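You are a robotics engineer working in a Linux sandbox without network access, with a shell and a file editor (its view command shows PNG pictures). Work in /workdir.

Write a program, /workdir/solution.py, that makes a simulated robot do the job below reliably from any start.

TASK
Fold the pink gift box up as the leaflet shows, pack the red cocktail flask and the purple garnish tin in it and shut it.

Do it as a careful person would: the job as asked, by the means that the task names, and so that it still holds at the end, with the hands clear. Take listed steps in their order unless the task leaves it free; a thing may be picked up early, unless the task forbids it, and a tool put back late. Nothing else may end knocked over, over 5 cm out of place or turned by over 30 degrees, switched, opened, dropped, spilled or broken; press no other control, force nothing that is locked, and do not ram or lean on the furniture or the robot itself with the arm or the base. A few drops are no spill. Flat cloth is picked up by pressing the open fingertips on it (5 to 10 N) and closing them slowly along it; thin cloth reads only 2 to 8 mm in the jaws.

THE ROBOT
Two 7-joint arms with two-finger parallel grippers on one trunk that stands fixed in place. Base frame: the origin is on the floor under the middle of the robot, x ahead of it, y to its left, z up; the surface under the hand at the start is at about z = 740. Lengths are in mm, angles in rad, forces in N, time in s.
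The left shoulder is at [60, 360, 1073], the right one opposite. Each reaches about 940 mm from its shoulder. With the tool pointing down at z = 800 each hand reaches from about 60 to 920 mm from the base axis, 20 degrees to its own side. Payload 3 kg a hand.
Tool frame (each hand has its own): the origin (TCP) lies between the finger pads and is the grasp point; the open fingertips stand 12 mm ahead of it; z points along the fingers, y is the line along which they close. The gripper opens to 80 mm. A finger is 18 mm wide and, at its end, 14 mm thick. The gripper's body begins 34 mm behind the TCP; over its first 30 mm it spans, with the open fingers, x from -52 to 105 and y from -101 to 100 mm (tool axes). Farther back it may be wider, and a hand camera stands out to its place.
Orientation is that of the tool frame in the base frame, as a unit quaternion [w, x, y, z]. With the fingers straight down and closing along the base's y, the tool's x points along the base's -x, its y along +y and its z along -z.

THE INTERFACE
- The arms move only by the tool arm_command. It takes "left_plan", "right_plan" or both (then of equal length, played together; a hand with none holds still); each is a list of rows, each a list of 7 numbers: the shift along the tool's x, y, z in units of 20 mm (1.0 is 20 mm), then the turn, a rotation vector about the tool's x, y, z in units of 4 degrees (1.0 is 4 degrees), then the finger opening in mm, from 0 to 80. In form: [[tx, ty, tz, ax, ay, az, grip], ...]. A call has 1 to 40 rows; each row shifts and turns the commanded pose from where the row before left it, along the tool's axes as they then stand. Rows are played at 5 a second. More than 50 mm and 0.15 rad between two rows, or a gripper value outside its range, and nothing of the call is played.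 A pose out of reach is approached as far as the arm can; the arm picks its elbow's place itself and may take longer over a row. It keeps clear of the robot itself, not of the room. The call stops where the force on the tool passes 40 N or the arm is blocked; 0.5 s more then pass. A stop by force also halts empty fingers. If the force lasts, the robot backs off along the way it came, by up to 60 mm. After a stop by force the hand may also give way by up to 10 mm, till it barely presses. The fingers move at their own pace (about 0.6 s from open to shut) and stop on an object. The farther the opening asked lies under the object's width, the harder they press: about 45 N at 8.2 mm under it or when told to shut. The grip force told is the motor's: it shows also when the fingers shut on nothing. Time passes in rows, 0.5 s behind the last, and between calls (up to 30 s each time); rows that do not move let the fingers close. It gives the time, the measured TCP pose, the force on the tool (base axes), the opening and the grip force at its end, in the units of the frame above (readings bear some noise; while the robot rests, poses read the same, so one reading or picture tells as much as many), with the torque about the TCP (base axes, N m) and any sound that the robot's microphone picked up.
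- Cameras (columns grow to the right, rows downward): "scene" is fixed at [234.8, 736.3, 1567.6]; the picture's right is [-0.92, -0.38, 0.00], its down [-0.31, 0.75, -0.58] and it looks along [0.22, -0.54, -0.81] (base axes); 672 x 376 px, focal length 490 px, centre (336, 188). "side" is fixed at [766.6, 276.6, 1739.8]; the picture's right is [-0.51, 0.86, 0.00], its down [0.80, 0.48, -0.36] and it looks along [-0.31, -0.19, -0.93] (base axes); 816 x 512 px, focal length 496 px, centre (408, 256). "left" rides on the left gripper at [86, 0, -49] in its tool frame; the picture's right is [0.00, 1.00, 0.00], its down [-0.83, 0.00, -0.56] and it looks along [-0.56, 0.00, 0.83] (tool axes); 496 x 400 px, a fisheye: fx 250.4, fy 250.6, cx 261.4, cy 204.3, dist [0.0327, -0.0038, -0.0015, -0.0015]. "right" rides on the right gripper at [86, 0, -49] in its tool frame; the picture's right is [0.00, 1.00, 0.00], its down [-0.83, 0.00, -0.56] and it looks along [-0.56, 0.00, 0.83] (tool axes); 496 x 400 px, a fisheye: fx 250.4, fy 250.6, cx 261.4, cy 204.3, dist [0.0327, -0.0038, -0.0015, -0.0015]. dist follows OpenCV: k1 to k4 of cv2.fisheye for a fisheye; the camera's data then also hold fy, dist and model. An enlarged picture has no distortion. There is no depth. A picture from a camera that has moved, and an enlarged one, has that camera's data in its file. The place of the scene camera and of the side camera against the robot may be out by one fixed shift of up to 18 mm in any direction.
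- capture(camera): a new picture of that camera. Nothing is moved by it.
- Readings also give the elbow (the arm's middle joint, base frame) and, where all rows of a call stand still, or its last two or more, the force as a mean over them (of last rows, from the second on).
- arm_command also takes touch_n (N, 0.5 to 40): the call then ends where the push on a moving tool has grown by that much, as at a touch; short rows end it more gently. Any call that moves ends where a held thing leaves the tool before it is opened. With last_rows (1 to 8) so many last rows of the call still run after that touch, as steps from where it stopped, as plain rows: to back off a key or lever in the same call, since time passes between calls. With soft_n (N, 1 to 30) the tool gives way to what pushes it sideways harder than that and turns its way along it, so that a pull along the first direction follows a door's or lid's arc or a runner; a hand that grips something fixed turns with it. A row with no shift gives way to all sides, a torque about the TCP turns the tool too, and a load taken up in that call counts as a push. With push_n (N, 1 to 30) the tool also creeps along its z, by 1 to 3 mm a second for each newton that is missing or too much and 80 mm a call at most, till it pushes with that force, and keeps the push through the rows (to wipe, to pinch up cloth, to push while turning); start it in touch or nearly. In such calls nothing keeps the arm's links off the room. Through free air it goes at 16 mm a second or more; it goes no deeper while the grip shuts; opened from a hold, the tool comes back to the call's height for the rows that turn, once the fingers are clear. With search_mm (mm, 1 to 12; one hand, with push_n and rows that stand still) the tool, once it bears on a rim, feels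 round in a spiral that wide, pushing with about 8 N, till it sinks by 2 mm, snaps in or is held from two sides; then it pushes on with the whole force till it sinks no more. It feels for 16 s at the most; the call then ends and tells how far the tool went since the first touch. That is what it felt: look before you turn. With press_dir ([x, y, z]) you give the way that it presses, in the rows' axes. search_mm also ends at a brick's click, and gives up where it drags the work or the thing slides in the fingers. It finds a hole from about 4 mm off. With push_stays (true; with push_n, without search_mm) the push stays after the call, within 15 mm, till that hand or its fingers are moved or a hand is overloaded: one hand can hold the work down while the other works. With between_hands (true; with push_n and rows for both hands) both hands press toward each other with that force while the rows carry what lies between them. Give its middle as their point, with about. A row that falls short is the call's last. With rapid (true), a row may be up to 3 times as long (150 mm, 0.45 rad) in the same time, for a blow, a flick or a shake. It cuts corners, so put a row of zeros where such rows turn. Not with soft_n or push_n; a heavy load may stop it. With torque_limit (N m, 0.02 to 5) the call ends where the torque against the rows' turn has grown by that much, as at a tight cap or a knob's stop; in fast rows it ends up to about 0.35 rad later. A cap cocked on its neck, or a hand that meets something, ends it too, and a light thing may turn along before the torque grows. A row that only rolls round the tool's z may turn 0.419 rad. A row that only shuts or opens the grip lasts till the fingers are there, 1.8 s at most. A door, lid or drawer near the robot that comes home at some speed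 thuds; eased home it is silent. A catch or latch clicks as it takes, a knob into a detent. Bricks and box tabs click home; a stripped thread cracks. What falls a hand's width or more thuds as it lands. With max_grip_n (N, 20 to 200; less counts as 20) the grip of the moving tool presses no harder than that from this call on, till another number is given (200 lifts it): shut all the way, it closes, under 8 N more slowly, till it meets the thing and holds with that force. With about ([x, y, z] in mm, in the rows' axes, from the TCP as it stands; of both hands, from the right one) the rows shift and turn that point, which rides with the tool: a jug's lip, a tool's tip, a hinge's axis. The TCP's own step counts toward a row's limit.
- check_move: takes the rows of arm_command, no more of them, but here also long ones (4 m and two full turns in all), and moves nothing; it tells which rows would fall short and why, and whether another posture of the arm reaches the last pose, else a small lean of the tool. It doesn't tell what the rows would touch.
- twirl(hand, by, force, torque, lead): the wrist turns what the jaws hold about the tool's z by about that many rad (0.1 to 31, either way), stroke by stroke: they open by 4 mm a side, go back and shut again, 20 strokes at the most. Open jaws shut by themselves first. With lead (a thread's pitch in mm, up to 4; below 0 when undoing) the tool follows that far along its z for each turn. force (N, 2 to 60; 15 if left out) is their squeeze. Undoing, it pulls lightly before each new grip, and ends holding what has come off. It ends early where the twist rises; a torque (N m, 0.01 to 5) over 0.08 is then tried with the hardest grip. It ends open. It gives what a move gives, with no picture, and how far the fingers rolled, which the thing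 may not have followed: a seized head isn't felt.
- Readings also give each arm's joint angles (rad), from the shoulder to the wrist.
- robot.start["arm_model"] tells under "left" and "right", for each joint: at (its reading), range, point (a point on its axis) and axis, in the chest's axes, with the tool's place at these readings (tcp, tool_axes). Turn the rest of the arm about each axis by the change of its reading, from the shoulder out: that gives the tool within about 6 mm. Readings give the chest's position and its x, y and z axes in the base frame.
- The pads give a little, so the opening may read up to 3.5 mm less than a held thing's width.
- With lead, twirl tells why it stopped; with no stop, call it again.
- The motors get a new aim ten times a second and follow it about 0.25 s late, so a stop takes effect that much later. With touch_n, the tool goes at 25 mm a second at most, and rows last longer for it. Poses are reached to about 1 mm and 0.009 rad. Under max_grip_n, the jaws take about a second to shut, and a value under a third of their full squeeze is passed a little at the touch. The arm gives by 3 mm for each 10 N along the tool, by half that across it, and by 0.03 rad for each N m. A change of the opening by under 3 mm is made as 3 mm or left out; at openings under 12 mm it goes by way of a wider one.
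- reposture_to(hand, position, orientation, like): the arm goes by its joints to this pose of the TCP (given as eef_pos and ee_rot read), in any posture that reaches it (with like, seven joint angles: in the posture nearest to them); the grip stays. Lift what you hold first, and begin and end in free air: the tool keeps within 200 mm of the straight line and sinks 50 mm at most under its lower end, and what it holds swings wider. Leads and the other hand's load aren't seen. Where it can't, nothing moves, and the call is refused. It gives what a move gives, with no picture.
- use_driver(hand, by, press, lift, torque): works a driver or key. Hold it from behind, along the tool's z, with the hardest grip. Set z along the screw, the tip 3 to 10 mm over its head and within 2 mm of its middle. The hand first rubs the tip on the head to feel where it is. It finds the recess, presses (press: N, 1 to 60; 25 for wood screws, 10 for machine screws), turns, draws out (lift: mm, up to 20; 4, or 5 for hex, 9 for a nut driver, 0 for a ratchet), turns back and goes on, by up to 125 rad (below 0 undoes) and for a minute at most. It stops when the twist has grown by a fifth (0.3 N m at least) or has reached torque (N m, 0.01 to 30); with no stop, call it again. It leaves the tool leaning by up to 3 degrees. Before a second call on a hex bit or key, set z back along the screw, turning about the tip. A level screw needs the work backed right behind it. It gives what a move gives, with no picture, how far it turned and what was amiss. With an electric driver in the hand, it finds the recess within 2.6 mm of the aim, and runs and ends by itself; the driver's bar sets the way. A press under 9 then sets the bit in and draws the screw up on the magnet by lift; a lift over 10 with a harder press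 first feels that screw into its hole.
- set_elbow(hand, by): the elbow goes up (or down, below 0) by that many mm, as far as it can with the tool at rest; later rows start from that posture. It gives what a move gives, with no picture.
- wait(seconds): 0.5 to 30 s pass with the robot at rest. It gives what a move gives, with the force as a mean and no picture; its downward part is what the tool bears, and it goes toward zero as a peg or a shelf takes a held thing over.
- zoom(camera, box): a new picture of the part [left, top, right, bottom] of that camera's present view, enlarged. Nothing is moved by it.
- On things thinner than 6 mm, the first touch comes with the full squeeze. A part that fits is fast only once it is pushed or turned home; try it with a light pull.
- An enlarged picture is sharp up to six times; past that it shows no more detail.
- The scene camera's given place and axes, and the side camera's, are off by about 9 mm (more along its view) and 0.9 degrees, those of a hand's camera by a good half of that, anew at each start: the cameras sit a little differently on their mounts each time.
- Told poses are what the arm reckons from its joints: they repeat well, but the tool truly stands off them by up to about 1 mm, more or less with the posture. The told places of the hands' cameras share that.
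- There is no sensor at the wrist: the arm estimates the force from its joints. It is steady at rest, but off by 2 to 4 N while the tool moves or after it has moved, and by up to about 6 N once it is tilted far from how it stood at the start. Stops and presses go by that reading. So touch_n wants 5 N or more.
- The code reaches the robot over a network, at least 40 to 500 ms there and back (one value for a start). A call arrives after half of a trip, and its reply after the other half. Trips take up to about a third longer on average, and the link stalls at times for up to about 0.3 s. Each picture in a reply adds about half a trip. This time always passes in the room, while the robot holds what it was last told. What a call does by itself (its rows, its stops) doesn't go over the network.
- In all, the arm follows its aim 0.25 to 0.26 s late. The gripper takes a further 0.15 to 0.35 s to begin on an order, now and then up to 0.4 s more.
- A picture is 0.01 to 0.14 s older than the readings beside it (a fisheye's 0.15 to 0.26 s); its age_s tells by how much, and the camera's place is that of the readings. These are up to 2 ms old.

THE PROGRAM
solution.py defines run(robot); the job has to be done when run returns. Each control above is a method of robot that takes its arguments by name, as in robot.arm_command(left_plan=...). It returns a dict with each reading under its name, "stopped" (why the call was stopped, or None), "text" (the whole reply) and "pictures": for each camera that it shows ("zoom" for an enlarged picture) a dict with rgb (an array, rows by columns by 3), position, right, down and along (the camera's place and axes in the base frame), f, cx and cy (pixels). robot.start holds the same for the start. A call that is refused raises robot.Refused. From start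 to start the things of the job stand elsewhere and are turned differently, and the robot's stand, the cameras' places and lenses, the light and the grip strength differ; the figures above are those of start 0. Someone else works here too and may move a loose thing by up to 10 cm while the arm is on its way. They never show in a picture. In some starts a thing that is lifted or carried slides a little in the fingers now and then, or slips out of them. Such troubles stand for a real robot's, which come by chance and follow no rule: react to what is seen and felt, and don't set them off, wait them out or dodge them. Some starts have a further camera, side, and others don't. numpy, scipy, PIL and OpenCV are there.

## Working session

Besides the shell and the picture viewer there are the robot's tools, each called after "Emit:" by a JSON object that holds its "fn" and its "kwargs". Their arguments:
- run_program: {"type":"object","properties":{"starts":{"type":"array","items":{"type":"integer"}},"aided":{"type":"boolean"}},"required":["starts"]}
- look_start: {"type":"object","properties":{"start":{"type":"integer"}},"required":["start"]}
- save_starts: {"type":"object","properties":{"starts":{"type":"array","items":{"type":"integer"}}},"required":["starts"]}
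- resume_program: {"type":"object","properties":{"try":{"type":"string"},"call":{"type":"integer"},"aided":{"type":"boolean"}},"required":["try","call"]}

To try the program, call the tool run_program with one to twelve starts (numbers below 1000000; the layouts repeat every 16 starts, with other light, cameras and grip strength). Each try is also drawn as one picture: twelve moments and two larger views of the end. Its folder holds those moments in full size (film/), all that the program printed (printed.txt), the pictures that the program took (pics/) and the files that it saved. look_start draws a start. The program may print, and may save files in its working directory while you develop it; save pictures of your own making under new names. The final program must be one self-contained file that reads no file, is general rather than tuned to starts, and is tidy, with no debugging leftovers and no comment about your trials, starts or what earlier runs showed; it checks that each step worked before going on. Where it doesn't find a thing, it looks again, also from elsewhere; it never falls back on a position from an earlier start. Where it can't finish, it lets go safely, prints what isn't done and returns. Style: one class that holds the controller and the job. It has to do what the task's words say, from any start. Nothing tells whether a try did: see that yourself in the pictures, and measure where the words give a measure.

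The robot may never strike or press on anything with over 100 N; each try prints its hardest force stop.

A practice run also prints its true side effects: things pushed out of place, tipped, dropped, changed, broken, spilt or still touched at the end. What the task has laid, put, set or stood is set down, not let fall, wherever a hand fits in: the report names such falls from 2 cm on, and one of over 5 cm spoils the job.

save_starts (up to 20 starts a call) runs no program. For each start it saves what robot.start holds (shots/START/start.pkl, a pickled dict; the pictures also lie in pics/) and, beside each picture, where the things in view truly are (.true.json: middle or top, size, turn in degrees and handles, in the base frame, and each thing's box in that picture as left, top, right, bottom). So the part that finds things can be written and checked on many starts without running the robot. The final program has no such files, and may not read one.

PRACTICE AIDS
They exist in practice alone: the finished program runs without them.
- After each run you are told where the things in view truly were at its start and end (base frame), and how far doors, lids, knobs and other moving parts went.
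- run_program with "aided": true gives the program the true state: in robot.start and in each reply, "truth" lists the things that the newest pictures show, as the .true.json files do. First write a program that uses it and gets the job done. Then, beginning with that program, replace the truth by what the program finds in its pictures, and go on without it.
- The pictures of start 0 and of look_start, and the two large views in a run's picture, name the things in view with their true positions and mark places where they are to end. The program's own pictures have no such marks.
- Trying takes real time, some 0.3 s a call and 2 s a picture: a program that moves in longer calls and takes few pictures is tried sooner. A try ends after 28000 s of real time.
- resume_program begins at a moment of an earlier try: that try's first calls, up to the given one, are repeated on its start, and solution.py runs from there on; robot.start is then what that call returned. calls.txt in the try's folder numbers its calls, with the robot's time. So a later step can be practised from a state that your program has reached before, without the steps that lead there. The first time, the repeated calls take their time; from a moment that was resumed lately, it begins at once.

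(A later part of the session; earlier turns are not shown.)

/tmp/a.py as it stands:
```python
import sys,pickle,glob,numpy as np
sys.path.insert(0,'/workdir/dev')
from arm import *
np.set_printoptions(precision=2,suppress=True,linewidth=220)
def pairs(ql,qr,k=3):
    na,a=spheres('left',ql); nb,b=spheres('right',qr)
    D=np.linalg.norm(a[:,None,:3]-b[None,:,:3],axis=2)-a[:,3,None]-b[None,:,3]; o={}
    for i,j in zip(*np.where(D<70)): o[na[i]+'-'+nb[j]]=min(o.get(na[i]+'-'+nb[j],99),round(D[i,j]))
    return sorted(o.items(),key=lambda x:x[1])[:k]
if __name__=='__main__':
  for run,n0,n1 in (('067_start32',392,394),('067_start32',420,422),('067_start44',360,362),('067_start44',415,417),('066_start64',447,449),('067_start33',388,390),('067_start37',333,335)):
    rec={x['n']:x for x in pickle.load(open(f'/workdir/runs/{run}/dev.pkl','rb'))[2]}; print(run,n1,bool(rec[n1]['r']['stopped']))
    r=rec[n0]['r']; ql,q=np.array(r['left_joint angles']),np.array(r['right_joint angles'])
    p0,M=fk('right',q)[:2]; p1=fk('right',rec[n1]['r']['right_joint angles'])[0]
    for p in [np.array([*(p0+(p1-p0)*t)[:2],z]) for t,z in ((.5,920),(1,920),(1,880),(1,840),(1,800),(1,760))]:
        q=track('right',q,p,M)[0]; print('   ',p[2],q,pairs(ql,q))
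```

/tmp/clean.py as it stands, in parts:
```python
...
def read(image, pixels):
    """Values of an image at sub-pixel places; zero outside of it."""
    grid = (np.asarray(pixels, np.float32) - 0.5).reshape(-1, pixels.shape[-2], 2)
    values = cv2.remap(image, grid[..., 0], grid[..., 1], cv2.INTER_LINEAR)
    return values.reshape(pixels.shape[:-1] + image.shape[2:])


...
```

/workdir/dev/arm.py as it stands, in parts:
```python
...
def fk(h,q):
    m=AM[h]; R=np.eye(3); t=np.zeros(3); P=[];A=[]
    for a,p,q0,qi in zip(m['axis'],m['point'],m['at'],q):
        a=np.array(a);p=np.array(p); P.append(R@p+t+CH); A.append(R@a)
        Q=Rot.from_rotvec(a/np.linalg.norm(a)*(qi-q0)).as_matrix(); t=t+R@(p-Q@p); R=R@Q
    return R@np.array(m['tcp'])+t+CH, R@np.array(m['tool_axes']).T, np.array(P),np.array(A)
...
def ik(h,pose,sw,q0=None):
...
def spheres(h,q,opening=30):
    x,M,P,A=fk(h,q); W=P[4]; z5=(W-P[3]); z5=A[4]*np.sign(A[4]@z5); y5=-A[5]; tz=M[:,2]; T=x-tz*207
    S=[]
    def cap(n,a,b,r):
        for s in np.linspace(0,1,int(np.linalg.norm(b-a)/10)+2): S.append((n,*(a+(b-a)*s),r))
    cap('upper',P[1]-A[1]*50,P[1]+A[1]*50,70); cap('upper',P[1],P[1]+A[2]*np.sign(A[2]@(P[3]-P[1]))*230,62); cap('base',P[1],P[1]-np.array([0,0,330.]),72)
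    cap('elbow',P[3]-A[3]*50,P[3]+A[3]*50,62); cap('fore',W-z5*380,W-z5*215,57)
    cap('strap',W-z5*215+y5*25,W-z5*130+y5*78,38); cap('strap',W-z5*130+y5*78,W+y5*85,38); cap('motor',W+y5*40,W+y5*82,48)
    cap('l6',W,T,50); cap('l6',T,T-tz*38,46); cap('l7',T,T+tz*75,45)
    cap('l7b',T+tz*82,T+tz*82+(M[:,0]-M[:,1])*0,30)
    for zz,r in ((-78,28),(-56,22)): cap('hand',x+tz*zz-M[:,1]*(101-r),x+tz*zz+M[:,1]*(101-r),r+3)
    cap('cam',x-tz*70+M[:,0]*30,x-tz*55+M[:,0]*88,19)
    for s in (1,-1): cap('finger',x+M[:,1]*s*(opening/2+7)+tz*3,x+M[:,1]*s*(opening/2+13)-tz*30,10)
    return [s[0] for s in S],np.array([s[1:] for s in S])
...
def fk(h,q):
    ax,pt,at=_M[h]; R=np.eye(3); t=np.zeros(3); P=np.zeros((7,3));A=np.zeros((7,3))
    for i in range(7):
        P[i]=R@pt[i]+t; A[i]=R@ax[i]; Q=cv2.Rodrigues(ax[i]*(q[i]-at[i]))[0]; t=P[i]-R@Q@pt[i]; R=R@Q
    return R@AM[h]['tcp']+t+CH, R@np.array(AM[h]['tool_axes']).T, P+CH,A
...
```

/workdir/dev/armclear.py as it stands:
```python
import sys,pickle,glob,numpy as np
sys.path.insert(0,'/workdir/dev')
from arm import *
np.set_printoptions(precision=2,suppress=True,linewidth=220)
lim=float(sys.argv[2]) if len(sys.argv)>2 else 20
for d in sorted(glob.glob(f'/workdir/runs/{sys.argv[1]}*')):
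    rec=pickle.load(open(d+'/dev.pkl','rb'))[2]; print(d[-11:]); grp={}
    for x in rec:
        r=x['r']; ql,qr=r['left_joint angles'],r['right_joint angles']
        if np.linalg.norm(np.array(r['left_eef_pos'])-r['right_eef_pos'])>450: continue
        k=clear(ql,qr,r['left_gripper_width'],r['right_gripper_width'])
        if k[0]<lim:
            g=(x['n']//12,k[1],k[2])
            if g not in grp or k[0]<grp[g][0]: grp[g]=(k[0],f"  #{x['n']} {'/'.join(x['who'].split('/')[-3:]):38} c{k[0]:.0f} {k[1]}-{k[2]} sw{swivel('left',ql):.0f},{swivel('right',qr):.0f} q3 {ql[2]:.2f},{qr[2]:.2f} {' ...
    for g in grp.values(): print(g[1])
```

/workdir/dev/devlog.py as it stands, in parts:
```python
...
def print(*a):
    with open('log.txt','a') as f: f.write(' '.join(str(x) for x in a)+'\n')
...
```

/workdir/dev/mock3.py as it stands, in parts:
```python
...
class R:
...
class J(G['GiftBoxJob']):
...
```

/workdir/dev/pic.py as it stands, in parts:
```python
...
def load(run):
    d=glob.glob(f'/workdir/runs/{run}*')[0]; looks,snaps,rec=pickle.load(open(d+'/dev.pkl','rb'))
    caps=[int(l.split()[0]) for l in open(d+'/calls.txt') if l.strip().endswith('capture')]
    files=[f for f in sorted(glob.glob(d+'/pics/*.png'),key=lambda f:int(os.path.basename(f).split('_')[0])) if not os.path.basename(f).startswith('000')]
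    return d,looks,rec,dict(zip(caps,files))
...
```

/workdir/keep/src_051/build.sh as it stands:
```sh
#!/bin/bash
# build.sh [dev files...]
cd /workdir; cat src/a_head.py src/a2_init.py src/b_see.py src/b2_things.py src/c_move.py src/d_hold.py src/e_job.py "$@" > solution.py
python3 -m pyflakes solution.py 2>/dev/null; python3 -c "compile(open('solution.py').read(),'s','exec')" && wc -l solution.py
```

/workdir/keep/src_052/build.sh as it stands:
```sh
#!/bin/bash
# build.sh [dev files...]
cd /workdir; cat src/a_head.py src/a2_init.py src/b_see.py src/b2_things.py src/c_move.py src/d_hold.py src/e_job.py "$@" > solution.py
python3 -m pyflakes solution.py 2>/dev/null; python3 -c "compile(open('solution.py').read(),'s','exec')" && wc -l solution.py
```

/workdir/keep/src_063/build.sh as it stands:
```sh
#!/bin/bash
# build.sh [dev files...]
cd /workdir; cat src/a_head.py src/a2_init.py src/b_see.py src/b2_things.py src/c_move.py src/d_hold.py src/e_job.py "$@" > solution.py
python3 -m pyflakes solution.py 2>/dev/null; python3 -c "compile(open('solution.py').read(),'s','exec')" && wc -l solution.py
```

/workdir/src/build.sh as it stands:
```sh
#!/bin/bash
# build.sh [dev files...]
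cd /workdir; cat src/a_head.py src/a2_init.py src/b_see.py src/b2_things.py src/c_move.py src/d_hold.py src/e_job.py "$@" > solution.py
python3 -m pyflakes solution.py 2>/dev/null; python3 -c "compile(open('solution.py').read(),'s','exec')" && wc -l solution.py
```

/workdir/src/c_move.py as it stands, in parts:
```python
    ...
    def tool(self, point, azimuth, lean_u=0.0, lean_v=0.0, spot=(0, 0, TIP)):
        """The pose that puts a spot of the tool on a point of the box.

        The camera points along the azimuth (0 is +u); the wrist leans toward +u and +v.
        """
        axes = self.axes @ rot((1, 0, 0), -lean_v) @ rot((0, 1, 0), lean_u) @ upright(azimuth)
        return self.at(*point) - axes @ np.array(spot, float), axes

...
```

View /tmp/armcheck.png

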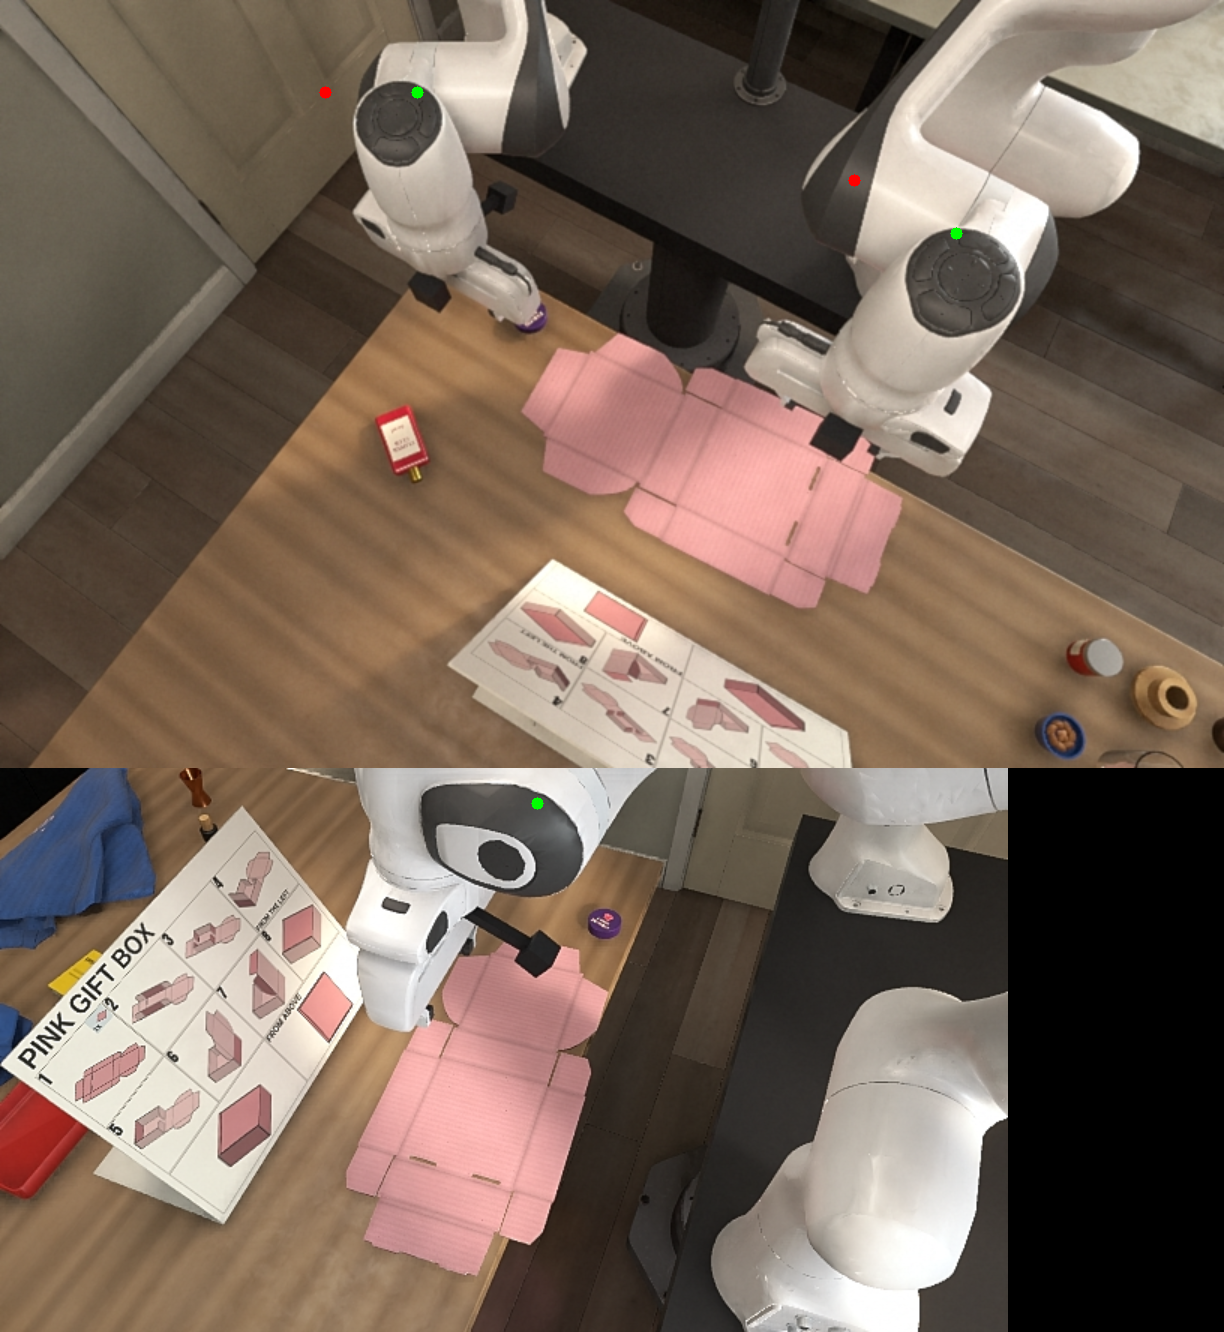

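```bash
cd /workdir && sed -i 's/y5=-A\[5\]; tz/y5=A[5]*(-1 if h=="left" else 1); tz/' dev/arm.py && python3 /tmp/a.py | head -32; python3 dev/armclear.py 067 14 | grep -v hand-hand
```

```text
067_start32 394 True
    920.0 [ 0.2   0.24  0.2   2.18 -0.06  0.72  0.42] [('strap-motor', 60), ('strap-strap', 68)]
    920.0 [ 0.28  0.33  0.23  2.05 -0.1   0.77  0.55] [('strap-motor', 16), ('motor-cam', 22), ('strap-strap', 23)]
    880.0 [ 0.29  0.4   0.21  2.06 -0.12  0.69  0.57] [('strap-motor', 0), ('strap-strap', 7), ('motor-motor', 11)]
    840.0 [ 0.3   0.49  0.2   2.06 -0.15  0.61  0.58] [('motor-motor', -20), ('strap-motor', -17), ('motor-strap', -13)]
    800.0 [ 0.31  0.57  0.18  2.04 -0.18  0.54  0.6 ] [('motor-motor', -39), ('strap-motor', -32), ('motor-strap', -32)]
    760.0 [ 0.33  0.66  0.15  2.02 -0.2   0.47  0.62] [('motor-motor', -33), ('motor-strap', -29), ('strap-motor', -25)]
067_start32 422 True
    920.0 [ 0.39  0.23  0.01  2.19 -0.    0.73  0.4 ] [('motor-hand', 60), ('strap-motor', 67), ('strap-hand', 67)]
    920.0 [ 0.46  0.32  0.05  2.05 -0.02  0.77  0.51] [('motor-cam', 15), ('strap-motor', 21), ('strap-cam', 23)]
    880.0 [ 0.46  0.4   0.04  2.06 -0.03  0.69  0.52] [('strap-motor', 0), ('strap-strap', 8), ('motor-motor', 10)]
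    840.0 [ 0.46  0.48  0.04  2.06 -0.03  0.61  0.52] [('motor-motor', -24), ('strap-motor', -21), ('motor-strap', -16)]
    800.0 [ 0.47  0.56  0.04  2.05 -0.04  0.54  0.53] [('motor-motor', -49), ('motor-strap', -42), ('strap-motor', -40)]
    760.0 [ 0.47  0.66  0.03  2.02 -0.04  0.47  0.53] [('motor-motor', -46), ('motor-strap', -40), ('strap-motor', -37)]
067_start44 362 True
    920.0 [ 0.18  0.25  0.21  2.17 -0.08  0.72  0.43] [('strap-motor', 61), ('strap-strap', 68), ('motor-motor', 70)]
    920.0 [ 0.26  0.33  0.24  2.05 -0.12  0.76  0.55] [('strap-motor', 16), ('motor-cam', 22), ('strap-strap', 23)]
    880.0 [ 0.27  0.41  0.22  2.06 -0.15  0.68  0.57] [('strap-motor', 0), ('strap-strap', 7), ('motor-motor', 10)]
    840.0 [ 0.28  0.49  0.21  2.06 -0.18  0.61  0.59] [('motor-motor', -21), ('strap-motor', -17), ('motor-strap', -13)]
    800.0 [ 0.3   0.58  0.18  2.04 -0.2   0.54  0.61] [('motor-motor', -39), ('motor-strap', -32), ('strap-motor', -31)]
    760.0 [ 0.32  0.67  0.16  2.01 -0.23  0.47  0.63] [('motor-motor', -32), ('motor-strap', -27), ('strap-motor', -24)]
067_start44 417 False
    920.0 [ 0.23  0.23  0.17  2.19 -0.06  0.73  0.48] [('motor-hand', 63)]
    920.0 [ 0.31  0.33  0.2   2.05 -0.09  0.78  0.6 ] [('motor-cam', 17), ('strap-cam', 25), ('strap-motor', 31)]
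    880.0 [ 0.32  0.4   0.19  2.06 -0.11  0.69  0.61] [('strap-motor', 11), ('motor-motor', 15), ('strap-strap', 18)]
    840.0 [ 0.33  0.48  0.18  2.06 -0.14  0.62  0.63] [('motor-motor', -16), ('strap-motor', -9), ('motor-strap', -8)]
    800.0 [ 0.34  0.57  0.16  2.04 -0.16  0.54  0.65] [('motor-motor', -35), ('motor-strap', -28), ('strap-motor', -26)]
    760.0 [ 0.35  0.66  0.14  2.02 -0.18  0.48  0.66] [('motor-motor', -31), ('motor-strap', -24), ('strap-motor', -22)]
066_start64 449 False
    920.0 [ 0.28  0.23  0.12  2.2  -0.04  0.72  0.47] [('strap-motor', 64), ('motor-hand', 69)]
    920.0 [ 0.36  0.33  0.16  2.05 -0.07  0.77  0.59] [('motor-cam', 14), ('strap-motor', 16), ('strap-cam', 22)]
    880.0 [ 0.36  0.4   0.15  2.06 -0.09  0.69  0.61] [('strap-motor', -2), ('strap-strap', 6), ('motor-motor', 10)]
067_start32
  #179 _run_code/fold_ears/fold_ear           c10 motor-l7 sw-5,20 q3 -0.22,0.56 
  #180 fold_ears/fold_ear/dwell               c10 motor-l7 sw-5,20 q3 -0.22,0.56 
  #394 fold/prise/travel                      c6 motor-motor sw11,29 q3 0.36,0.81 STOP
  #396 stand_clear/let_go/grip                c6 motor-motor sw11,29 q3 0.36,0.81 
  #422 fold/prise/travel                      c9 motor-motor sw22,26 q3 0.63,0.78 STOP
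  #453 stand_clear/let_go/grip                c9 motor-motor sw22,24 q3 0.63,0.73 
  #540 fold/prise/travel                      c6 motor-motor sw16,26 q3 0.49,0.76 STOP
067_start33
  #173 _run_code/fold_ears/fold_ear           c13 motor-l7 sw-4,17 q3 -0.15,0.48 
  #393 crease_wing/fold/prise                 c12 motor-motor sw18,48 q3 0.50,0.98 
067_start35
  #474 fold/prise/travel                      c11 motor-motor sw18,37 q3 0.48,0.73 
067_start36
  #86 fold_sides/raise_far_side/fold         c13 motor-l6 sw3,16 q3 0.08,0.35 
  #400 fold/prise/travel                      c5 motor-strap sw16,15 q3 0.39,0.30 
  #403 crease_wing/fold/prise                 c8 motor-motor sw16,30 q3 0.39,0.62 
067_start37
  #335 fold/prise/travel                      c12 motor-motor sw11,43 q3 0.30,0.83 
  #338 crease_wing/fold/prise                 c12 motor-motor sw11,50 q3 0.30,0.97 
067_start39
  #460 fold/prise/travel                      c7 motor-strap sw15,17 q3 0.36,0.34 
  #463 crease_wing/fold/prise                 c8 motor-motor sw14,36 q3 0.36,0.72 
067_start44
  #163 _run_code/fold_ears/fold_ear           c7 motor-l7 sw-5,22 q3 -0.22,0.59 
  #362 fold/prise/travel                      c10 motor-motor sw12,31 q3 0.37,0.85 STOP
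  #391 stand_clear/let_go/grip                c9 motor-motor sw25,26 q3 0.68,0.77 
067_start47
  #113 raise_far_side/fold/dwell              c13 motor-l6 sw1,16 q3 0.02,0.36 
  #228 _run_code/fold_ears/fold_ear           c14 motor-motor sw14,-2 q3 0.54,-0.04 
  #452 fold/prise/travel                      c12 motor-motor sw12,26 q3 0.31,0.51 
```

```bash
cd /workdir && src/build.sh && (python3 dev/mock3.py 0 1 > /tmp/m1.txt 2>&1 &  python3 dev/mock3.py 5 4 > /tmp/m2.txt 2>&1; wait; cat /tmp/m1.txt /tmp/m2.txt)
```

```text
1716 solution.py
   haul tin right z 45 n 10 from [-395.   78.] turn 0
   put right tin [ 580. -220.  755.] 0 False False
fold in a wing: the right hand finds no way
fold in a wing: the right hand finds no way
fold in a wing: the right hand finds no way
   haul flask right z 165 n 18 from [-289. -210.] turn -55
   haul tin right z 165 n 18 from [-370. -129.] turn -90
The box is folded, packed and shut.
START 0 {'flask': 65, 'tin': -94} calls 589 time 1032 [451.  150.3] reposture (51, 8)
  calibration_views                              83 hand-hand      sw[0, 3] short 0 lim 0.0 r7
  raise_near_side/fold                           13 hand-hand      sw[11, -3] short 0 lim 0.46 l4
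  raise_far_side/square_up/pinch_side/approach/travel   14 upper-l6       sw[-6, -7] short 0 lim 0.22 l4
  set_sides/fold                                 18 hand-hand      sw[5, 17] short 0 lim 0.22 l4
  fold_ear                                       11 motor-l7       sw[-5, 17] short 0 lim 0.06 l4
  raise_front                                     7 hand-hand      sw[2, 15] short 0 lim 0.14 l4
  crease_wing/fold                               14 hand-hand      sw[19, 7] short 0 lim 0.12 l4
  stand_clear/park/travel                        17 cam-hand       sw[9, -5] short 0 lim 0.4 l4
  stand_clear/park/travel                        17 cam-hand       sw[7, -2] short 0 lim 0.4 l4
  stand_clear/park/travel                        17 cam-hand       sw[3, -4] short 0 lim 0.4 l4
  crease_wing/fold/prise                        -28 motor-motor    sw[52, 4] short 0 lim 0.22 l6
  shut_lid/tuck_flap                             19 motor-motor    sw[1, -22] short 0 lim 0.0 r7
   haul flask right z 45 n 10 from [-308.  153.] turn 0
   put right flask [740. -70. 755.] 231 False False
fold in a wing: the right hand finds no way
fold in a wing: the right hand finds no way
   haul flask right z 165 n 10 from [-235. -239.] turn -51
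   haul tin right z 165 n 18 from [-351. -229.] turn -90
The box is folded, packed and shut.
START 1 {'flask': -80, 'tin': 117} calls 564 time 1004 [501.  165.3] reposture (47, 6)
  raise_near_side/fold                           13 hand-hand      sw[7, 12] short 0 lim 0.23 l4
  set_sides/fold                                 18 hand-hand      sw[5, 18] short 0 lim 0.38 l4
  fold_ear                                        6 motor-motor    sw[5, -8] short 0 lim 0.14 l4
  raise_front                                     7 hand-hand      sw[1, 14] short 0 lim 0.28 l4
  crease_wing/fold                               13 hand-hand      sw[17, 7] short 0 lim 0.27 l4
  stand_clear/park/travel                        13 cam-hand       sw[8, -7] short 0 lim 0.46 l4
  stand_clear/park/travel                        13 cam-hand       sw[5, -3] short 0 lim 0.47 l4
  crease_wing/fold/prise                        -15 motor-motor    sw[39, 3] short 0 lim 0.38 r4
  shut_lid/lower_lid/bring_lid_over              29 motor-hand     sw[4, -5] short 0 lim 0.0 r7
fold in a wing: the right hand finds no way
   haul flask right z 165 n 26 from [-510.  -89.] turn -71
   haul tin right z 165 n 26 from [-513.   19.] turn -90
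The box is folded, packed and shut.
START 5 {'flask': 129, 'tin': 155} calls 508 time 944 [551.  180.3] reposture (36, 5)
  raise_near_side/fold                           14 hand-hand      sw[6, 11] short 0 lim 0.46 l4
  raise_far_side/fold                            17 motor-l6       sw[3, 13] short 0 lim 0.47 l4
  set_sides/fold                                 18 hand-hand      sw[3, 18] short 0 lim 0.5 r6
  fold_ear                                        8 motor-motor    sw[12, -3] short 0 lim 0.27 l4
  raise_front                                     7 hand-hand      sw[2, 16] short 0 lim 0.43 l4
  crease_wing/fold                               13 hand-hand      sw[15, 4] short 0 lim 0.42 l4
  crease_wing/fold/prise                          0 motor-motor    sw[32, 2] short 0 lim 0.5 l4
  pack                                           12 motor-motor    sw[1, -7] short 0 lim 0.18 r7
fold in a wing: the right hand finds no way
   haul flask right z 165 n 26 from [-510.   17.] turn -85
   haul tin right z 165 n 18 from [-451. -190.] turn -90
The box is folded, packed and shut.
START 4 {'flask': 115, 'tin': 154} calls 508 time 942 [601.   160.99] reposture (36, 5)
  raise_near_side/fold                           13 hand-hand      sw[4, 11] short 0 lim 0.49 l4
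  set_sides/fold                                 18 hand-hand      sw[3, 18] short 0 lim 0.45 r2
  fold_ear                                       -2 motor-motor    sw[12, -8] short 0 lim 0.44 l4
  raise_front                                     7 hand-hand      sw[1, 13] short 0 lim 0.55 r6
  crease_wing/fold                               13 hand-hand      sw[11, 4] short 0 lim 0.56 l7
  crease_wing/fold                               12 motor-motor    sw[27, 2] short 0 lim 0.5 l4
  pack                                           13 motor-motor    sw[2, -8] short 0 lim 0.24 r7
```

```bash
cd /workdir && cat > /tmp/b.py <<'EOF'
import sys,pickle,glob,numpy as np
sys.path.insert(0,'/workdir/dev')
from arm import *
np.set_printoptions(precision=2,suppress=True,linewidth=220)
def arms(a,b):
    na,a=a; nb,b=b
    D=np.linalg.norm(a[:,None,:3]-b[None,:,:3],axis=2)-a[:,3,None]-b[None,:,3]
    ha=np.isin(na,['hand','cam','finger']); hb=np.isin(nb,['hand','cam','finger']); D[np.ix_(ha,hb)]=999
    return D.min()
for run,ns in (('067_start44',range(415,425)),('067_start33',range(388,397)),('067_start37',range(333,342)),('067_start39',range(458,467))):
    rec={x['n']:x for x in pickle.load(open(f'/workdir/runs/{run}/dev.pkl','rb'))[2]}; print(run)
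    rs=[rec[n]['r'] for n in ns if n in rec]; ql=np.array(rs[0]['left_joint angles']); L=fk('left',ql)[:2]
    poses=[fk('right',r['right_joint angles'])[:2] for r in rs]
    low=[p for p in poses if p[0][2]<770][0]; poses+=[(low[0]+[0,0,z],low[1]) for z in (50,100,150,185)]
    SR={}
    for sr in (0,20,30,40,50,60,70):
        q=np.array(rs[0]['right_joint angles']); SR[sr]=[]
        for p in poses:
            q,e=ik('right',p,sr,q); SR[sr].append(spheres('right',q))
        print('  r',sr,q,end='')
    print()
    for sl in (0,10,20,30,40,50):
        q,e=ik('left',L,sl,ql); a=spheres('left',q)
        print('  left',sl,q,[round(min(arms(a,b) for b in SR[sr])) for sr in SR])
EOF
python3 /tmp/b.py
```

```text
067_start44
  r 0 [ 0.51  0.28  0.    2.04 -0.02  0.83  0.5 ]  r 20 [-0.34  0.45  0.9   2.02 -0.46  0.9   0.8 ]  r 30 [-0.51  0.58  1.11  2.   -0.66  0.98  0.92]  r 40 [-0.61  0.73  1.25  1.98 -0.83  1.07  1.02]  r 50 [-0.66  0.89  1.36  1.97 -0.98  1.18  1.09]  r 60 [-0.69  1.04  1.45  1.95 -1.11  1.3   1.15]  r 70 [-0.7   1.19  1.54  1.94 -1.23  1.42  1.19]
  left 0 [0.83 0.54 0.   2.25 1.87 0.42 0.59] [-48, -1, 14, 24, 29, 29, 29]
  left 10 [0.52 0.57 0.32 2.23 1.84 0.28 0.51] [-48, -3, 12, 23, 24, 24, 24]
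  left 20 [0.26 0.65 0.58 2.21 1.83 0.14 0.42] [-45, -2, 13, 20, 20, 20, 20]
  left 30 [ 0.07  0.77  0.78  2.17  1.87 -0.01  0.27] [-41, 3, 18, 18, 18, 18, 18]
  left 40 [-0.06  0.91  0.89  2.03  2.29 -0.16 -0.29] [-23, 1, 1, 1, 1, 1, 1]
  left 50 [-0.22  1.01  1.06  2.33  1.05 -0.31  0.9 ] [-28, 16, 31, 41, 48, 53, 55]
067_start33
  r 0 [ 0.48  0.45  0.    1.78 -0.02  0.91  0.39]  r 20 [-0.11  0.56  0.69  1.76 -0.44  0.98  0.64]  r 30 [-0.29  0.67  0.92  1.74 -0.63  1.05  0.75]  r 40 [-0.4   0.8   1.09  1.73 -0.8   1.13  0.84]  r 50 [-0.47  0.93  1.24  1.71 -0.96  1.23  0.91]  r 60 [-0.52  1.07  1.36  1.7  -1.1   1.33  0.96]  r 70 [-0.54  1.21  1.47  1.69 -1.24  1.45  1.  ]
  left 0 [0.76 0.6  0.   2.14 1.76 0.4  0.71] [-49, -17, -4, 5, 12, 17, 20]
  left 10 [0.48 0.63 0.29 2.13 1.69 0.26 0.68] [-53, -19, -6, 3, 10, 15, 18]
  left 20 [0.24 0.7  0.55 2.12 1.61 0.12 0.65] [-55, -19, -8, 2, 9, 14, 17]
  left 30 [ 0.05  0.8   0.75  2.12  1.5  -0.02  0.65] [-54, -19, -7, 2, 9, 14, 17]
  left 40 [-0.12  0.91  0.9   2.23  0.94 -0.17  1.09] [-9, 12, 24, 34, 41, 45, 48]
  left 50 [-0.17  1.07  1.03  1.97  1.81 -0.32  0.11] [-47, -9, 4, 13, 20, 20, 20]
067_start37
  r 0 [ 0.46  0.57  0.    1.58 -0.02  0.99  0.4 ]  r 20 [-0.01  0.66  0.59  1.56 -0.42  1.05  0.63]  r 30 [-0.17  0.75  0.81  1.55 -0.6   1.11  0.72]  r 40 [-0.28  0.86  1.    1.53 -0.77  1.18  0.8 ]  r 50 [-0.35  0.98  1.16  1.52 -0.93  1.27  0.86]  r 60 [-0.4   1.1   1.3   1.51 -1.08  1.37  0.91]  r 70 [-0.43  1.23  1.42  1.5  -1.23  1.47  0.95]
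  left 0 [0.68 0.64 0.   2.07 1.58 0.44 0.8 ] [-40, -17, -5, 4, 11, 16, 19]
  left 10 [0.42 0.66 0.28 2.08 1.46 0.3  0.82] [-39, -16, -4, 5, 12, 17, 20]
  left 20 [0.18 0.72 0.53 2.09 1.29 0.17 0.88] [-32, -12, 0, 9, 16, 20, 23]
  left 30 [-0.02  0.82  0.73  2.14  0.97  0.03  1.09] [-9, 7, 17, 26, 32, 37, 40]
  left 40 [-0.32  1.04  0.76  2.14 -1.    0.04 -3.59] [39, 50, 51, 53, 55, 57, 57]
  left 50 [-0.45  1.17  0.87  2.09 -1.31  0.18 -3.39] [39, 50, 51, 53, 55, 57, 57]
067_start39
  r 0 [ 0.41  0.72  0.    1.34 -0.02  1.09  0.36]  r 20 [ 0.06  0.78  0.5   1.32 -0.4   1.14  0.55]  r 30 [-0.08  0.86  0.72  1.31 -0.58  1.19  0.63]  r 40 [-0.18  0.95  0.91  1.3  -0.76  1.26  0.7 ]  r 50 [-0.25  1.04  1.08  1.28 -0.92  1.33  0.76]  r 60 [-0.3   1.15  1.23  1.27 -1.08  1.41  0.8 ]  r 70 [-0.33  1.26  1.37  1.26 -1.23  1.5   0.83]
  left 0 [0.64 0.73 0.   1.91 1.38 0.47 0.95] [-30, -16, -8, 0, 5, 9, 12]
  left 10 [0.41 0.75 0.25 1.93 1.21 0.34 1.01] [-24, -10, -2, 5, 10, 14, 17]
  left 20 [0.19 0.8  0.48 1.96 0.96 0.21 1.15] [-11, 4, 11, 18, 23, 27, 30]
  left 30 [-0.02  0.89  0.67  2.02  0.48  0.1   1.48] [20, 43, 49, 51, 52, 53, 53]
  left 40 [-0.2   1.01  0.75  2.04 -0.29  0.08  2.08] [36, 51, 51, 51, 52, 53, 53]
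  left 50 [-0.39  1.21  0.89  1.95 -1.06  0.25 -3.65] [36, 52, 51, 51, 52, 53, 54]
```

```bash
cd /workdir && cat > /tmp/c.py <<'EOF'
import sys,os,copy,io,contextlib,itertools; args=sys.argv[1:]; sys.argv=['x']; sys.path.insert(0,'/workdir/dev')
exec(open('/workdir/dev/mock3.py').read().split("if __name__")[0])
import arm
def split(ql,qr,ol=0,orr=50):
    na,a=spheres('left',ql,ol); nb,b=spheres('right',qr,orr)
    D=np.linalg.norm(a[:,None,:3]-b[None,:,:3],axis=2)-a[:,3,None]-b[None,:,3]
    m=np.outer(np.isin(na,['hand','cam','finger']),np.isin(nb,['hand','cam','finger'])); return D[m].min(),D[~m].min()
for edge,st in ((360,(451,150)),(410,(501,165)),(460,(551,180)),(510,(601,161))):
    r=R('0'); j=J(r); j.state.update(x=st[0],y=st[1],yaw=90,back=38,tipped=True)
    P=[j.tool((-235,v,z),90) for v,z in ((-131,190),(-131,130),(-131,70),(-131,0),(-109,27))]+[j.tool((-291,-48,16),90),j.tool((-270,-72,35),90)]
    SR={}
    for sr in (3,15,25):
        q=np.array([.4,.5,0,1.8,0,.7,.4]); SR[sr]=[]
        for p in P: q,e=ik('right',p,sr,q); SR[sr].append(q)
    print('edge',edge)
    for lu,lv in ((35,0),(35,10),(35,15),(35,-10),(28,0),(28,10),(28,-10),(20,0),(20,10)):
        L=j.tool((-196,45,8),180,lu,lv); o=f'  lean {lu} {lv:3}'
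        for sl in (0,15,30):
            q,e=ik('left',L,sl,np.array([.4,.6,.3,2.1,1.2,.4,1.]))
            c={sr:np.min([split(q,qr) for qr in SR[sr]],0) for sr in SR}
            o+=f' | sw{sl} q5 {q[4]:.1f} q6 {q[5]:.2f} '+' '.join(f'{c[sr][1]:3.0f}' for sr in SR)
        print(o,f' hh {c[3][0]:.0f}')
EOF
python3 /tmp/c.py
```

```text
edge 360
  lean 35   0 | sw0 q5 1.9 q6 0.40 -44 -12   7 | sw15 q5 1.8 q6 0.19 -46 -12   7 | sw30 q5 1.9 q6 -0.02 -36  -5  11  hh 10
  lean 35  10 | sw0 q5 2.2 q6 0.33 -33  -0  19 | sw15 q5 2.4 q6 0.15 -14  19  39 | sw30 q5 2.9 q6 0.03   2  34  50  hh 11
  lean 35  15 | sw0 q5 2.5 q6 0.32 -19  14  33 | sw15 q5 2.7 q6 0.17  -1  29  48 | sw30 q5 2.9 q6 0.13   5  38  57  hh 13
  lean 35 -10 | sw0 q5 1.6 q6 0.52 -45 -13   7 | sw15 q5 1.4 q6 0.31 -44 -12   8 | sw30 q5 1.1 q6 0.09 -31  -2  17  hh 5
  lean 28   0 | sw0 q5 1.7 q6 0.30 -44 -26  -9 | sw15 q5 1.5 q6 0.08 -46 -28 -11 | sw30 q5 0.9 q6 -0.15  -7  20  35  hh 2
  lean 28  10 | sw0 q5 2.1 q6 0.18 -53 -29 -10 | sw15 q5 2.6 q6 -0.02 -36  -3  16 | sw30 q5 0.4 q6 -0.41  50  67  68  hh 4
  lean 28 -10 | sw0 q5 1.4 q6 0.45 -48 -25  -7 | sw15 q5 1.1 q6 0.24 -33 -12   6 | sw30 q5 0.2 q6 0.05  26  40  40  hh -8
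  lean 20   0 | sw0 q5 1.3 q6 0.21 -34  -9  10 | sw15 q5 0.6 q6 -0.01   8  38  47 | sw30 q5 -1.3 q6 0.18   8  38  47  hh -7
  lean 20  10 | sw0 q5 1.8 q6 0.05 -51 -28  -9 | sw15 q5 0.5 q6 -0.25  25  52  61 | sw30 q5 1.3 q6 -0.39 -38 -10   8  hh -3
edge 410
  lean 35   0 | sw0 q5 1.7 q6 0.43 -42 -19  -2 | sw15 q5 1.6 q6 0.22 -44 -20  -3 | sw30 q5 1.4 q6 0.01 -39 -17  -1  hh 10
  lean 35  10 | sw0 q5 2.1 q6 0.35 -37 -12   5 | sw15 q5 2.1 q6 0.15 -32  -4  13 | sw30 q5 2.8 q6 -0.07  -2  24  41  hh 11
  lean 35  15 | sw0 q5 2.3 q6 0.33 -28  -2  16 | sw15 q5 2.4 q6 0.15  -9  18  35 | sw30 q5 2.9 q6 0.03   6  33  50  hh 13
  lean 35 -10 | sw0 q5 1.4 q6 0.56 -44 -19  -2 | sw15 q5 1.2 q6 0.35 -38 -14   3 | sw30 q5 0.8 q6 0.15  -9  10  26  hh 5
  lean 28   0 | sw0 q5 1.5 q6 0.33 -44 -25 -12 | sw15 q5 1.3 q6 0.12 -36 -15  -3 | sw30 q5 -1.0 q6 0.02  32  52  53  hh 2
  lean 28  10 | sw0 q5 1.9 q6 0.21 -45 -31 -17 | sw15 q5 2.0 q6 0.00 -62 -39 -21 | sw30 q5 0.5 q6 -0.31  42  64  68  hh 4
  lean 28 -10 | sw0 q5 1.2 q6 0.50 -43 -28 -13 | sw15 q5 0.9 q6 0.30 -24  -8   6 | sw30 q5 0.1 q6 0.16  22  40  40  hh -8
  lean 20   0 | sw0 q5 1.1 q6 0.26 -33 -11   5 | sw15 q5 0.4 q6 0.06   4  29  45 | sw30 q5 -1.0 q6 0.20   4  29  45  hh -7
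  lean 20  10 | sw0 q5 1.6 q6 0.08 -47 -24  -9 | sw15 q5 1.2 q6 -0.13 -26  -1  13 | sw30 q5 1.7 q6 -0.35 -78 -58 -48  hh -3
edge 460
  lean 35   0 | sw0 q5 1.5 q6 0.47 -37 -22  -9 | sw15 q5 1.3 q6 0.26 -33 -19  -6 | sw30 q5 0.9 q6 0.05  -6   7  18  hh 10
  lean 35  10 | sw0 q5 1.9 q6 0.37 -34 -18  -5 | sw15 q5 1.8 q6 0.16 -39 -20  -6 | sw30 q5 1.8 q6 -0.04 -37 -15  -0  hh 11
  lean 35  15 | sw0 q5 2.1 q6 0.34 -30 -12   2 | sw15 q5 2.1 q6 0.14 -27  -5  10 | sw30 q5 2.7 q6 -0.06  -3  18  33  hh 13
  lean 35 -10 | sw0 q5 1.3 q6 0.61 -41 -23  -9 | sw15 q5 1.0 q6 0.41 -30 -13   0 | sw30 q5 0.5 q6 0.24   6  20  32  hh 5
  lean 28   0 | sw0 q5 1.3 q6 0.38 -40 -21 -13 | sw15 q5 1.0 q6 0.17 -22  -3   7 | sw30 q5 -0.2 q6 0.04  30  45  53  hh 3
  lean 28  10 | sw0 q5 1.7 q6 0.24 -44 -25 -17 | sw15 q5 1.6 q6 0.03 -47 -30 -21 | sw30 q5 1.0 q6 -0.18 -16   0  15  hh 4
  lean 28 -10 | sw0 q5 1.1 q6 0.55 -38 -28 -17 | sw15 q5 0.7 q6 0.37 -18  -5   6 | sw30 q5 0.1 q6 0.26  19  37  40  hh -8
  lean 20   0 | sw0 q5 1.0 q6 0.31 -29 -11   2 | sw15 q5 0.3 q6 0.14   1  21  34 | sw30 q5 -0.8 q6 0.23   1  21  34  hh -7
  lean 20  10 | sw0 q5 1.4 q6 0.12 -37 -17  -5 | sw15 q5 -1.0 q6 -0.01  20  36  49 | sw30 q5 -1.4 q6 0.20  20  36  49  hh -3
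edge 510
  lean 35   0 | sw0 q5 1.4 q6 0.49 -25 -17  -9 | sw15 q5 1.1 q6 0.30 -16  -6   2 | sw30 q5 0.5 q6 0.12  23  38  44  hh 10
  lean 35  10 | sw0 q5 1.7 q6 0.37 -24 -16  -7 | sw15 q5 1.5 q6 0.17 -24 -16  -8 | sw30 q5 1.2 q6 -0.03 -16  -2   5  hh 11
  lean 35  15 | sw0 q5 1.9 q6 0.32 -23 -15  -6 | sw15 q5 1.8 q6 0.13 -31 -20 -10 | sw30 q5 1.8 q6 -0.07 -36 -22 -10  hh 13
  lean 35 -10 | sw0 q5 1.2 q6 0.65 -33 -22 -12 | sw15 q5 0.9 q6 0.47 -17  -7   2 | sw30 q5 0.4 q6 0.33  19  28  36  hh 5
  lean 28   0 | sw0 q5 1.2 q6 0.42 -28 -14  -2 | sw15 q5 0.7 q6 0.24  -2  11  23 | sw30 q5 -0.2 q6 0.16  24  36  45  hh 2
  lean 28  10 | sw0 q5 1.5 q6 0.26 -30 -18  -6 | sw15 q5 1.1 q6 0.06 -19  -5   6 | sw30 q5 -1.1 q6 0.05  40  51  58  hh 4
  lean 28 -10 | sw0 q5 1.0 q6 0.61 -33 -21 -14 | sw15 q5 0.6 q6 0.46 -10   3  10 | sw30 q5 0.0 q6 0.38  13  27  38  hh -8
  lean 20   0 | sw0 q5 0.8 q6 0.38 -17  -2   8 | sw15 q5 0.2 q6 0.25  -4  10  22 | sw30 q5 -0.8 q6 0.35  -4  10  22  hh -6
  lean 20  10 | sw0 q5 1.0 q6 0.16 -10  -0  11 | sw15 q5 -0.0 q6 0.01  17  28  38 | sw30 q5 -1.2 q6 0.22  16  27  37  hh -3
```

```bash
cd /workdir && for s in 36 39 47 33; do echo "--- $s"; awk '/raise the back wall/{p=1} /fold in a wing/{c++} c<2&&p' runs/067_start$s/log.txt | cut -c1-100; done; python3 dev/trace.py 067_start36 256 326 | cut -c1-170
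```

```text
--- 36
== #256 raise the back wall
[490] #259 clamp r n155 1.00 (600,162,92) e[-0.7  0.4  0.3] s+90/89
[495] #262 pinch_side l n97 0.97 (602,160,92) e[ 1.4 -1.  -0.2] 
[501] #267 clamp r n150 1.00 (602,161,92) e[-1.1 -0.1  0.3] 
[568] #282 raise_back r n195 0.99 (602,162,92) e[-1.2  0.4  0.1] ba39/39
== #282 fold in a wing
[574] #286 rock r n197 0.99 (602,162,92) e[-1.3 -0.1  0. ] ba39
[574] #287 clamp r n198 0.99 (602,162,92) e[-1.4  0.1  0.1] s+90/90
[579] #290 pinch_side l n110 0.99 (603,162,92) e[-0.1 -0.   0.2] 
[585] #295 clamp r n177 0.98 (602,163,92) e[-0.9  0.4  0.1] 
[596] #301 rock r n189 1.00 (601,159,92) e[-1.2 15.2 -0.1] ba36/37
[600] #304 hold_lid r n122 0.97 (601,158,93) e[-2.  14.   0.1] 
[607] #307 press l n91 1.00 (600,157,93) e[-2.7  9.5  0.2] 
[615] #312 hold_lid r n105 1.00 (599,159,93) e[-2.8 11.1  0.4] 
[661] #326 crease_wing r n132 0.98 (597,160,94) e[-2.9 10.3  0.3] w+92/91 w-1/0
--- 39
== #314 raise the back wall
[508] #317 clamp r n156 1.00 (601,163,91) e[-0.1  1.4 -0.1] s+90/89
[513] #320 pinch_side l n95 0.98 (601,164,90) e[ 0.4  2.8 -0.3] 
[518] #325 clamp r n151 1.00 (602,162,90) e[-0.2  1.5 -0.2] 
[581] #340 raise_back r n201 0.98 (603,160,90) e[-0.2  1.   0.2] ba41/41
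== #340 fold in a wing
[586] #344 rock r n196 0.98 (602,160,90) e[-0.3  1.1  0.3] ba41
[586] #345 clamp r n201 0.99 (603,160,90) e[-0.2  1.1  0.3] s+91/90
[591] #349 pinch_side l n102 1.00 (602,160,90) e[-1.   1.2  0.1] 
[596] #354 clamp r n175 0.98 (602,160,91) e[-0.3  0.8 -0. ] 
[606] #360 rock r n190 0.97 (601,159,91) e[ 0.3 17.7  0.1] ba38/38
[609] #363 hold_lid r n117 0.98 (599,159,91) e[-1.7 21.2  0.1] 
[616] #366 press l n92 1.00 (600,161,91) e[-0.6 14.5  0.2] 
[623] #371 hold_lid r n102 1.00 (594,165,93) e[-2.9 15.   0.2] 
[667] #385 crease_wing r n128 1.00 (594,165,94) e[-1.4 13.6  0. ] w+93/92 w-1/0
--- 47
== #305 raise the back wall
[500] #308 clamp r n164 0.99 (595,164,89) e[-0.4  1.4 -0. ] s+90/89
[504] #311 pinch_side l n88 1.00 (595,165,89) e[-0.1  1.9 -0.1] 
[509] #316 clamp r n157 0.99 (595,164,89) e[-0.7  1.1 -0.1] 
[570] #330 raise_back r n212 1.00 (595,164,88) e[-0.4  2.1 -0. ] ba40/40
== #330 fold in a wing
[575] #334 rock r n206 0.99 (595,164,88) e[-0.4  1.9 -0.1] ba40
[575] #335 clamp r n209 1.00 (595,164,88) e[-0.3  2.1 -0.1] s+91/90
[579] #338 pinch_side l n107 0.96 (595,163,88) e[-0.2  1.9 -0.2] 
[584] #343 clamp r n180 0.98 (594,163,88) e[-0.6  1.8 -0.1] 
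[593] #349 rock r n205 1.00 (594,162,88) e[ 0.7 17.7 -0.2] ba37/38
[598] #353 hold_lid r n140 1.00 (593,162,88) e[-0.2 21.3  0.2] 
[605] #356 press l n93 1.00 (596,163,88) e[ 1.6 14.6 -0.2] 
[612] #361 hold_lid r n106 1.00 (590,167,91) e[-1.5 14.7  0.1] 
[654] #375 crease_wing r n148 1.00 (588,167,92) e[-1.9 13.4  0.6] w+94/92 w-1/0
--- 33
== #308 raise the back wall
[481] #311 clamp r n159 1.00 (500,166,91) e[-1.8 -0.2  0. ] s+90/89
[485] #314 pinch_side l n129 1.00 (502,166,91) e[ 0.2 -0.7 -0.2] 
[490] #319 clamp r n149 1.00 (501,166,92) e[-2.1 -0.1 -0. ] 
[550] #333 raise_back r n194 0.97 (502,166,91) e[-2.1 -0.8  0.1] ba40/40
== #333 fold in a wing
[555] #337 rock r n191 0.97 (502,166,91) e[-2.1 -0.8  0. ] ba40
[555] #338 clamp r n197 0.98 (502,166,91) e[-2.1 -0.8  0. ] s+90/90
[558] #341 pinch_side l n95 0.93 (503,167,91) e[-1.7 -0.3  0.1] 
[563] #346 clamp r n178 0.96 (501,166,92) e[-2.3 -0.7  0.2] 
[572] #352 rock r n194 1.00 (501,163,92) e[-2.2 15.3  0.2] ba37/37
[576] #356 hold_lid r n124 0.98 (502,163,92) e[-1.7 14.7  0.3] 
[583] #359 press l n91 1.00 (503,163,92) e[-0.9 11.3  0.3] 
[590] #364 hold_lid r n107 1.00 (498,166,93) e[-4.1 11.9  0.4] 
[633] #378 crease_wing r n127 1.00 (496,165,94) e[-4.  10.6  0.2] w+94/92 w-0/0
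#258 490 look/travel r[-199.9   19.8  140.1] F[-2 -2  1] g79.9 T(600,161,92) ri89 in90 s+89 fe+90 be+82 s-89 be-82 
#261 495 approach/travel l[ 2.2 77.7 92.6] F[-1  0  1] g36.2 d[-1.8  0.5  1.2] fr90 fe-90 
#263 497 clamp/pinch_side l[-0.2 77.  32.1] F[1 0 1] g36.2  
#264 499 pinch_side/grip l[-0.2 77.  32. ] F[0 0 1] g2.7 T(602,161,92) 
#265 500 clamp/swing_side l[-0.2 76.1 32.4] F[1 1 1] g2.7 T(603,161,92) 
#266 501 clamp/swing_side l[-0.2 75.8 32. ] F[ 1  4 10] g2.7 d[ 0.8 -0.6  4.5] s+90 
#269 505 raise_back/travel r[-345.2  -19.6  170.3] F[1 0 1] g79.9  
#270 508 fold_back/raise_back r[-344.3  -20.   169.6] F[-1  3  2] g79.9  
#271 512 fold_back/raise_back l[42.  76.1 79.7] F[-1  2  0] g2.7 T(601,197,92) 
#272 518 fold_back/raise_back r[-74.3 -19.6 128.5] F[-1  1  2] g79.9 T(601,190,93) 
#273 526 fold_back/raise_back l[-0.7 76.2 31.9] F[3 1 8] g2.7 d[ 0.9 -1.1  4.4] r[-89.9 -19.1  41.4] F[-3  1  1] g79.7 T(603,162,92) ba89 be+90 s-89 be-90 
#274 552 raise_back/dwell  
#275 558 fold_back/raise_back r[-344.8  -20.4  170.5] F[1 1 1] g79.9 T(603,161,92) ba40 be+86 fe-90 be-85 
#276 559 release/let_go l[-0.5 76.  32.6] F[0 2 0] g2.7  
#277 561 let_go/grip l[-0.5 75.9 33.8] F[0 1 0] g35.6 d[ 1.  -0.6  1.7] T(603,162,92) ba39 
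#278 562 release/let_go l[ 12.6  76.5 127.9] F[-1  0  0] g35.6  
#279 564 travel/straighten r[-345.4  -20.5  170.1] F[-1  0  1] g79.9  
#281 568 look/travel r[-299.6   69.6  259.9] F[-2 -1  0] g79.9  
#283 570 travel/straighten l[ 11.8  75.9 128. ] F[-1  0  0] g35.6  
#285 574 rock/travel l[210.1  20.1 139.8] F[ 1 -1  1] g79.9  
#289 579 approach/travel l[71.5 76.  85.4] F[0 1 1] g35.9 ba39 be+86 be-85 
#291 581 clamp/pinch_side l[42.4 77.5 32.7] F[0 0 2] g35.9  
#292 582 pinch_side/grip l[42.5 77.6 32.8] F[0 0 2] g2.7 T(602,162,92) 
#293 584 clamp/swing_side l[42.4 77.6 32.8] F[0 0 2] g2.7  
#294 585 clamp/swing_side l[42.4 77.2 32.6] F[ 0  3 13] g2.7 d[0.4 0.7 3.5] T(603,162,92) 
#296 590 hold_lid/rock l[-2.  76.3 99.3] F[ 1 -2  0] g2.7 T(603,144,92) ba37 
#297 591 release/let_go l[-2.  76.2 99.3] F[ 1 -2  0] g2.7  
#298 592 let_go/grip l[-2.3 76.9 99.1] F[ 0 -1  0] g35.6  
#299 594 release/let_go l[-19.2  76.9 194.1] F[-1 -1 -1] g35.6  
#300 596 rock/straighten l[-19.   77.2 193.9] F[-1 -1  0] g35.6  
#303 600 look/travel r[-389.2   41.2  139.7] F[ 0 -2  0] g79.9  
#306 607 approach/travel l[-196.9  -45.8   78.3] F[-1  1  2] g0.0 T(602,148,92) 
#308 609 hold_lid/press l[-195.5  -44.6   12.4] F[-1  0  1] g0.0 T(602,149,93) 
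#309 611 hold_lid/press l[-196.   -44.7    8.8] F[-1  0  5] g0.0 T(602,148,93) 
#310 613 hold_lid/press l[-196.   -44.5    7.9] F[-1  2 15] g0.0 d[-0.8 -0.8  6.4] T(601,148,93) ba38 
#311 615 hold_lid/press l[-196.   -44.4    7.8] F[-4  0 23] g0.0 d[-1.8 -2.  11.8]  
#313 617 fold_back/crease_wing r[-389.5   45.9  140. ] F[-1 -1  1] g79.9  
#315 621 prise/travel r[-234.3  130.9    7.3] F[1 0 2] g23.5  
#316 624 fold/prise r[-235.3  131.    -1.6] F[ 0 -1  0] g23.5  
#317 627 fold/prise r[-235.9  124.9    0.1] F[-2 11  3] g23.2 d[-1.3  4.2  0.5] be-86 
#318 630 fold/prise r[-236.6  109.1   27.5] F[-2 10  4] g23.5 d[-1.5  2.7  0.3] T(601,148,94) w+46 s-90 
#319 634 crease_wing/fold r[-291.1   49.    18.2] F[1 0 6] g79.9 d[-0.2 -1.1  2.7] T(600,149,94) w+152 
#320 651 fold/dwell  
#321 654 crease_wing/fold r[-285.2   96.8   95.5] F[ 1 -1  0] g79.9 w+91 
#322 655 fold_back/crease_wing r[-285.    96.8   95.7] F[ 1 -1  1] g79.9  
#323 657 release/rise l[-197.4  -44.3   97.9] F[-1  0  1] g0.0 T(600,150,94) ba37 
#325 661 look/travel r[-390.7   40.9  139.8] F[-2 -1  1] g79.9  
```

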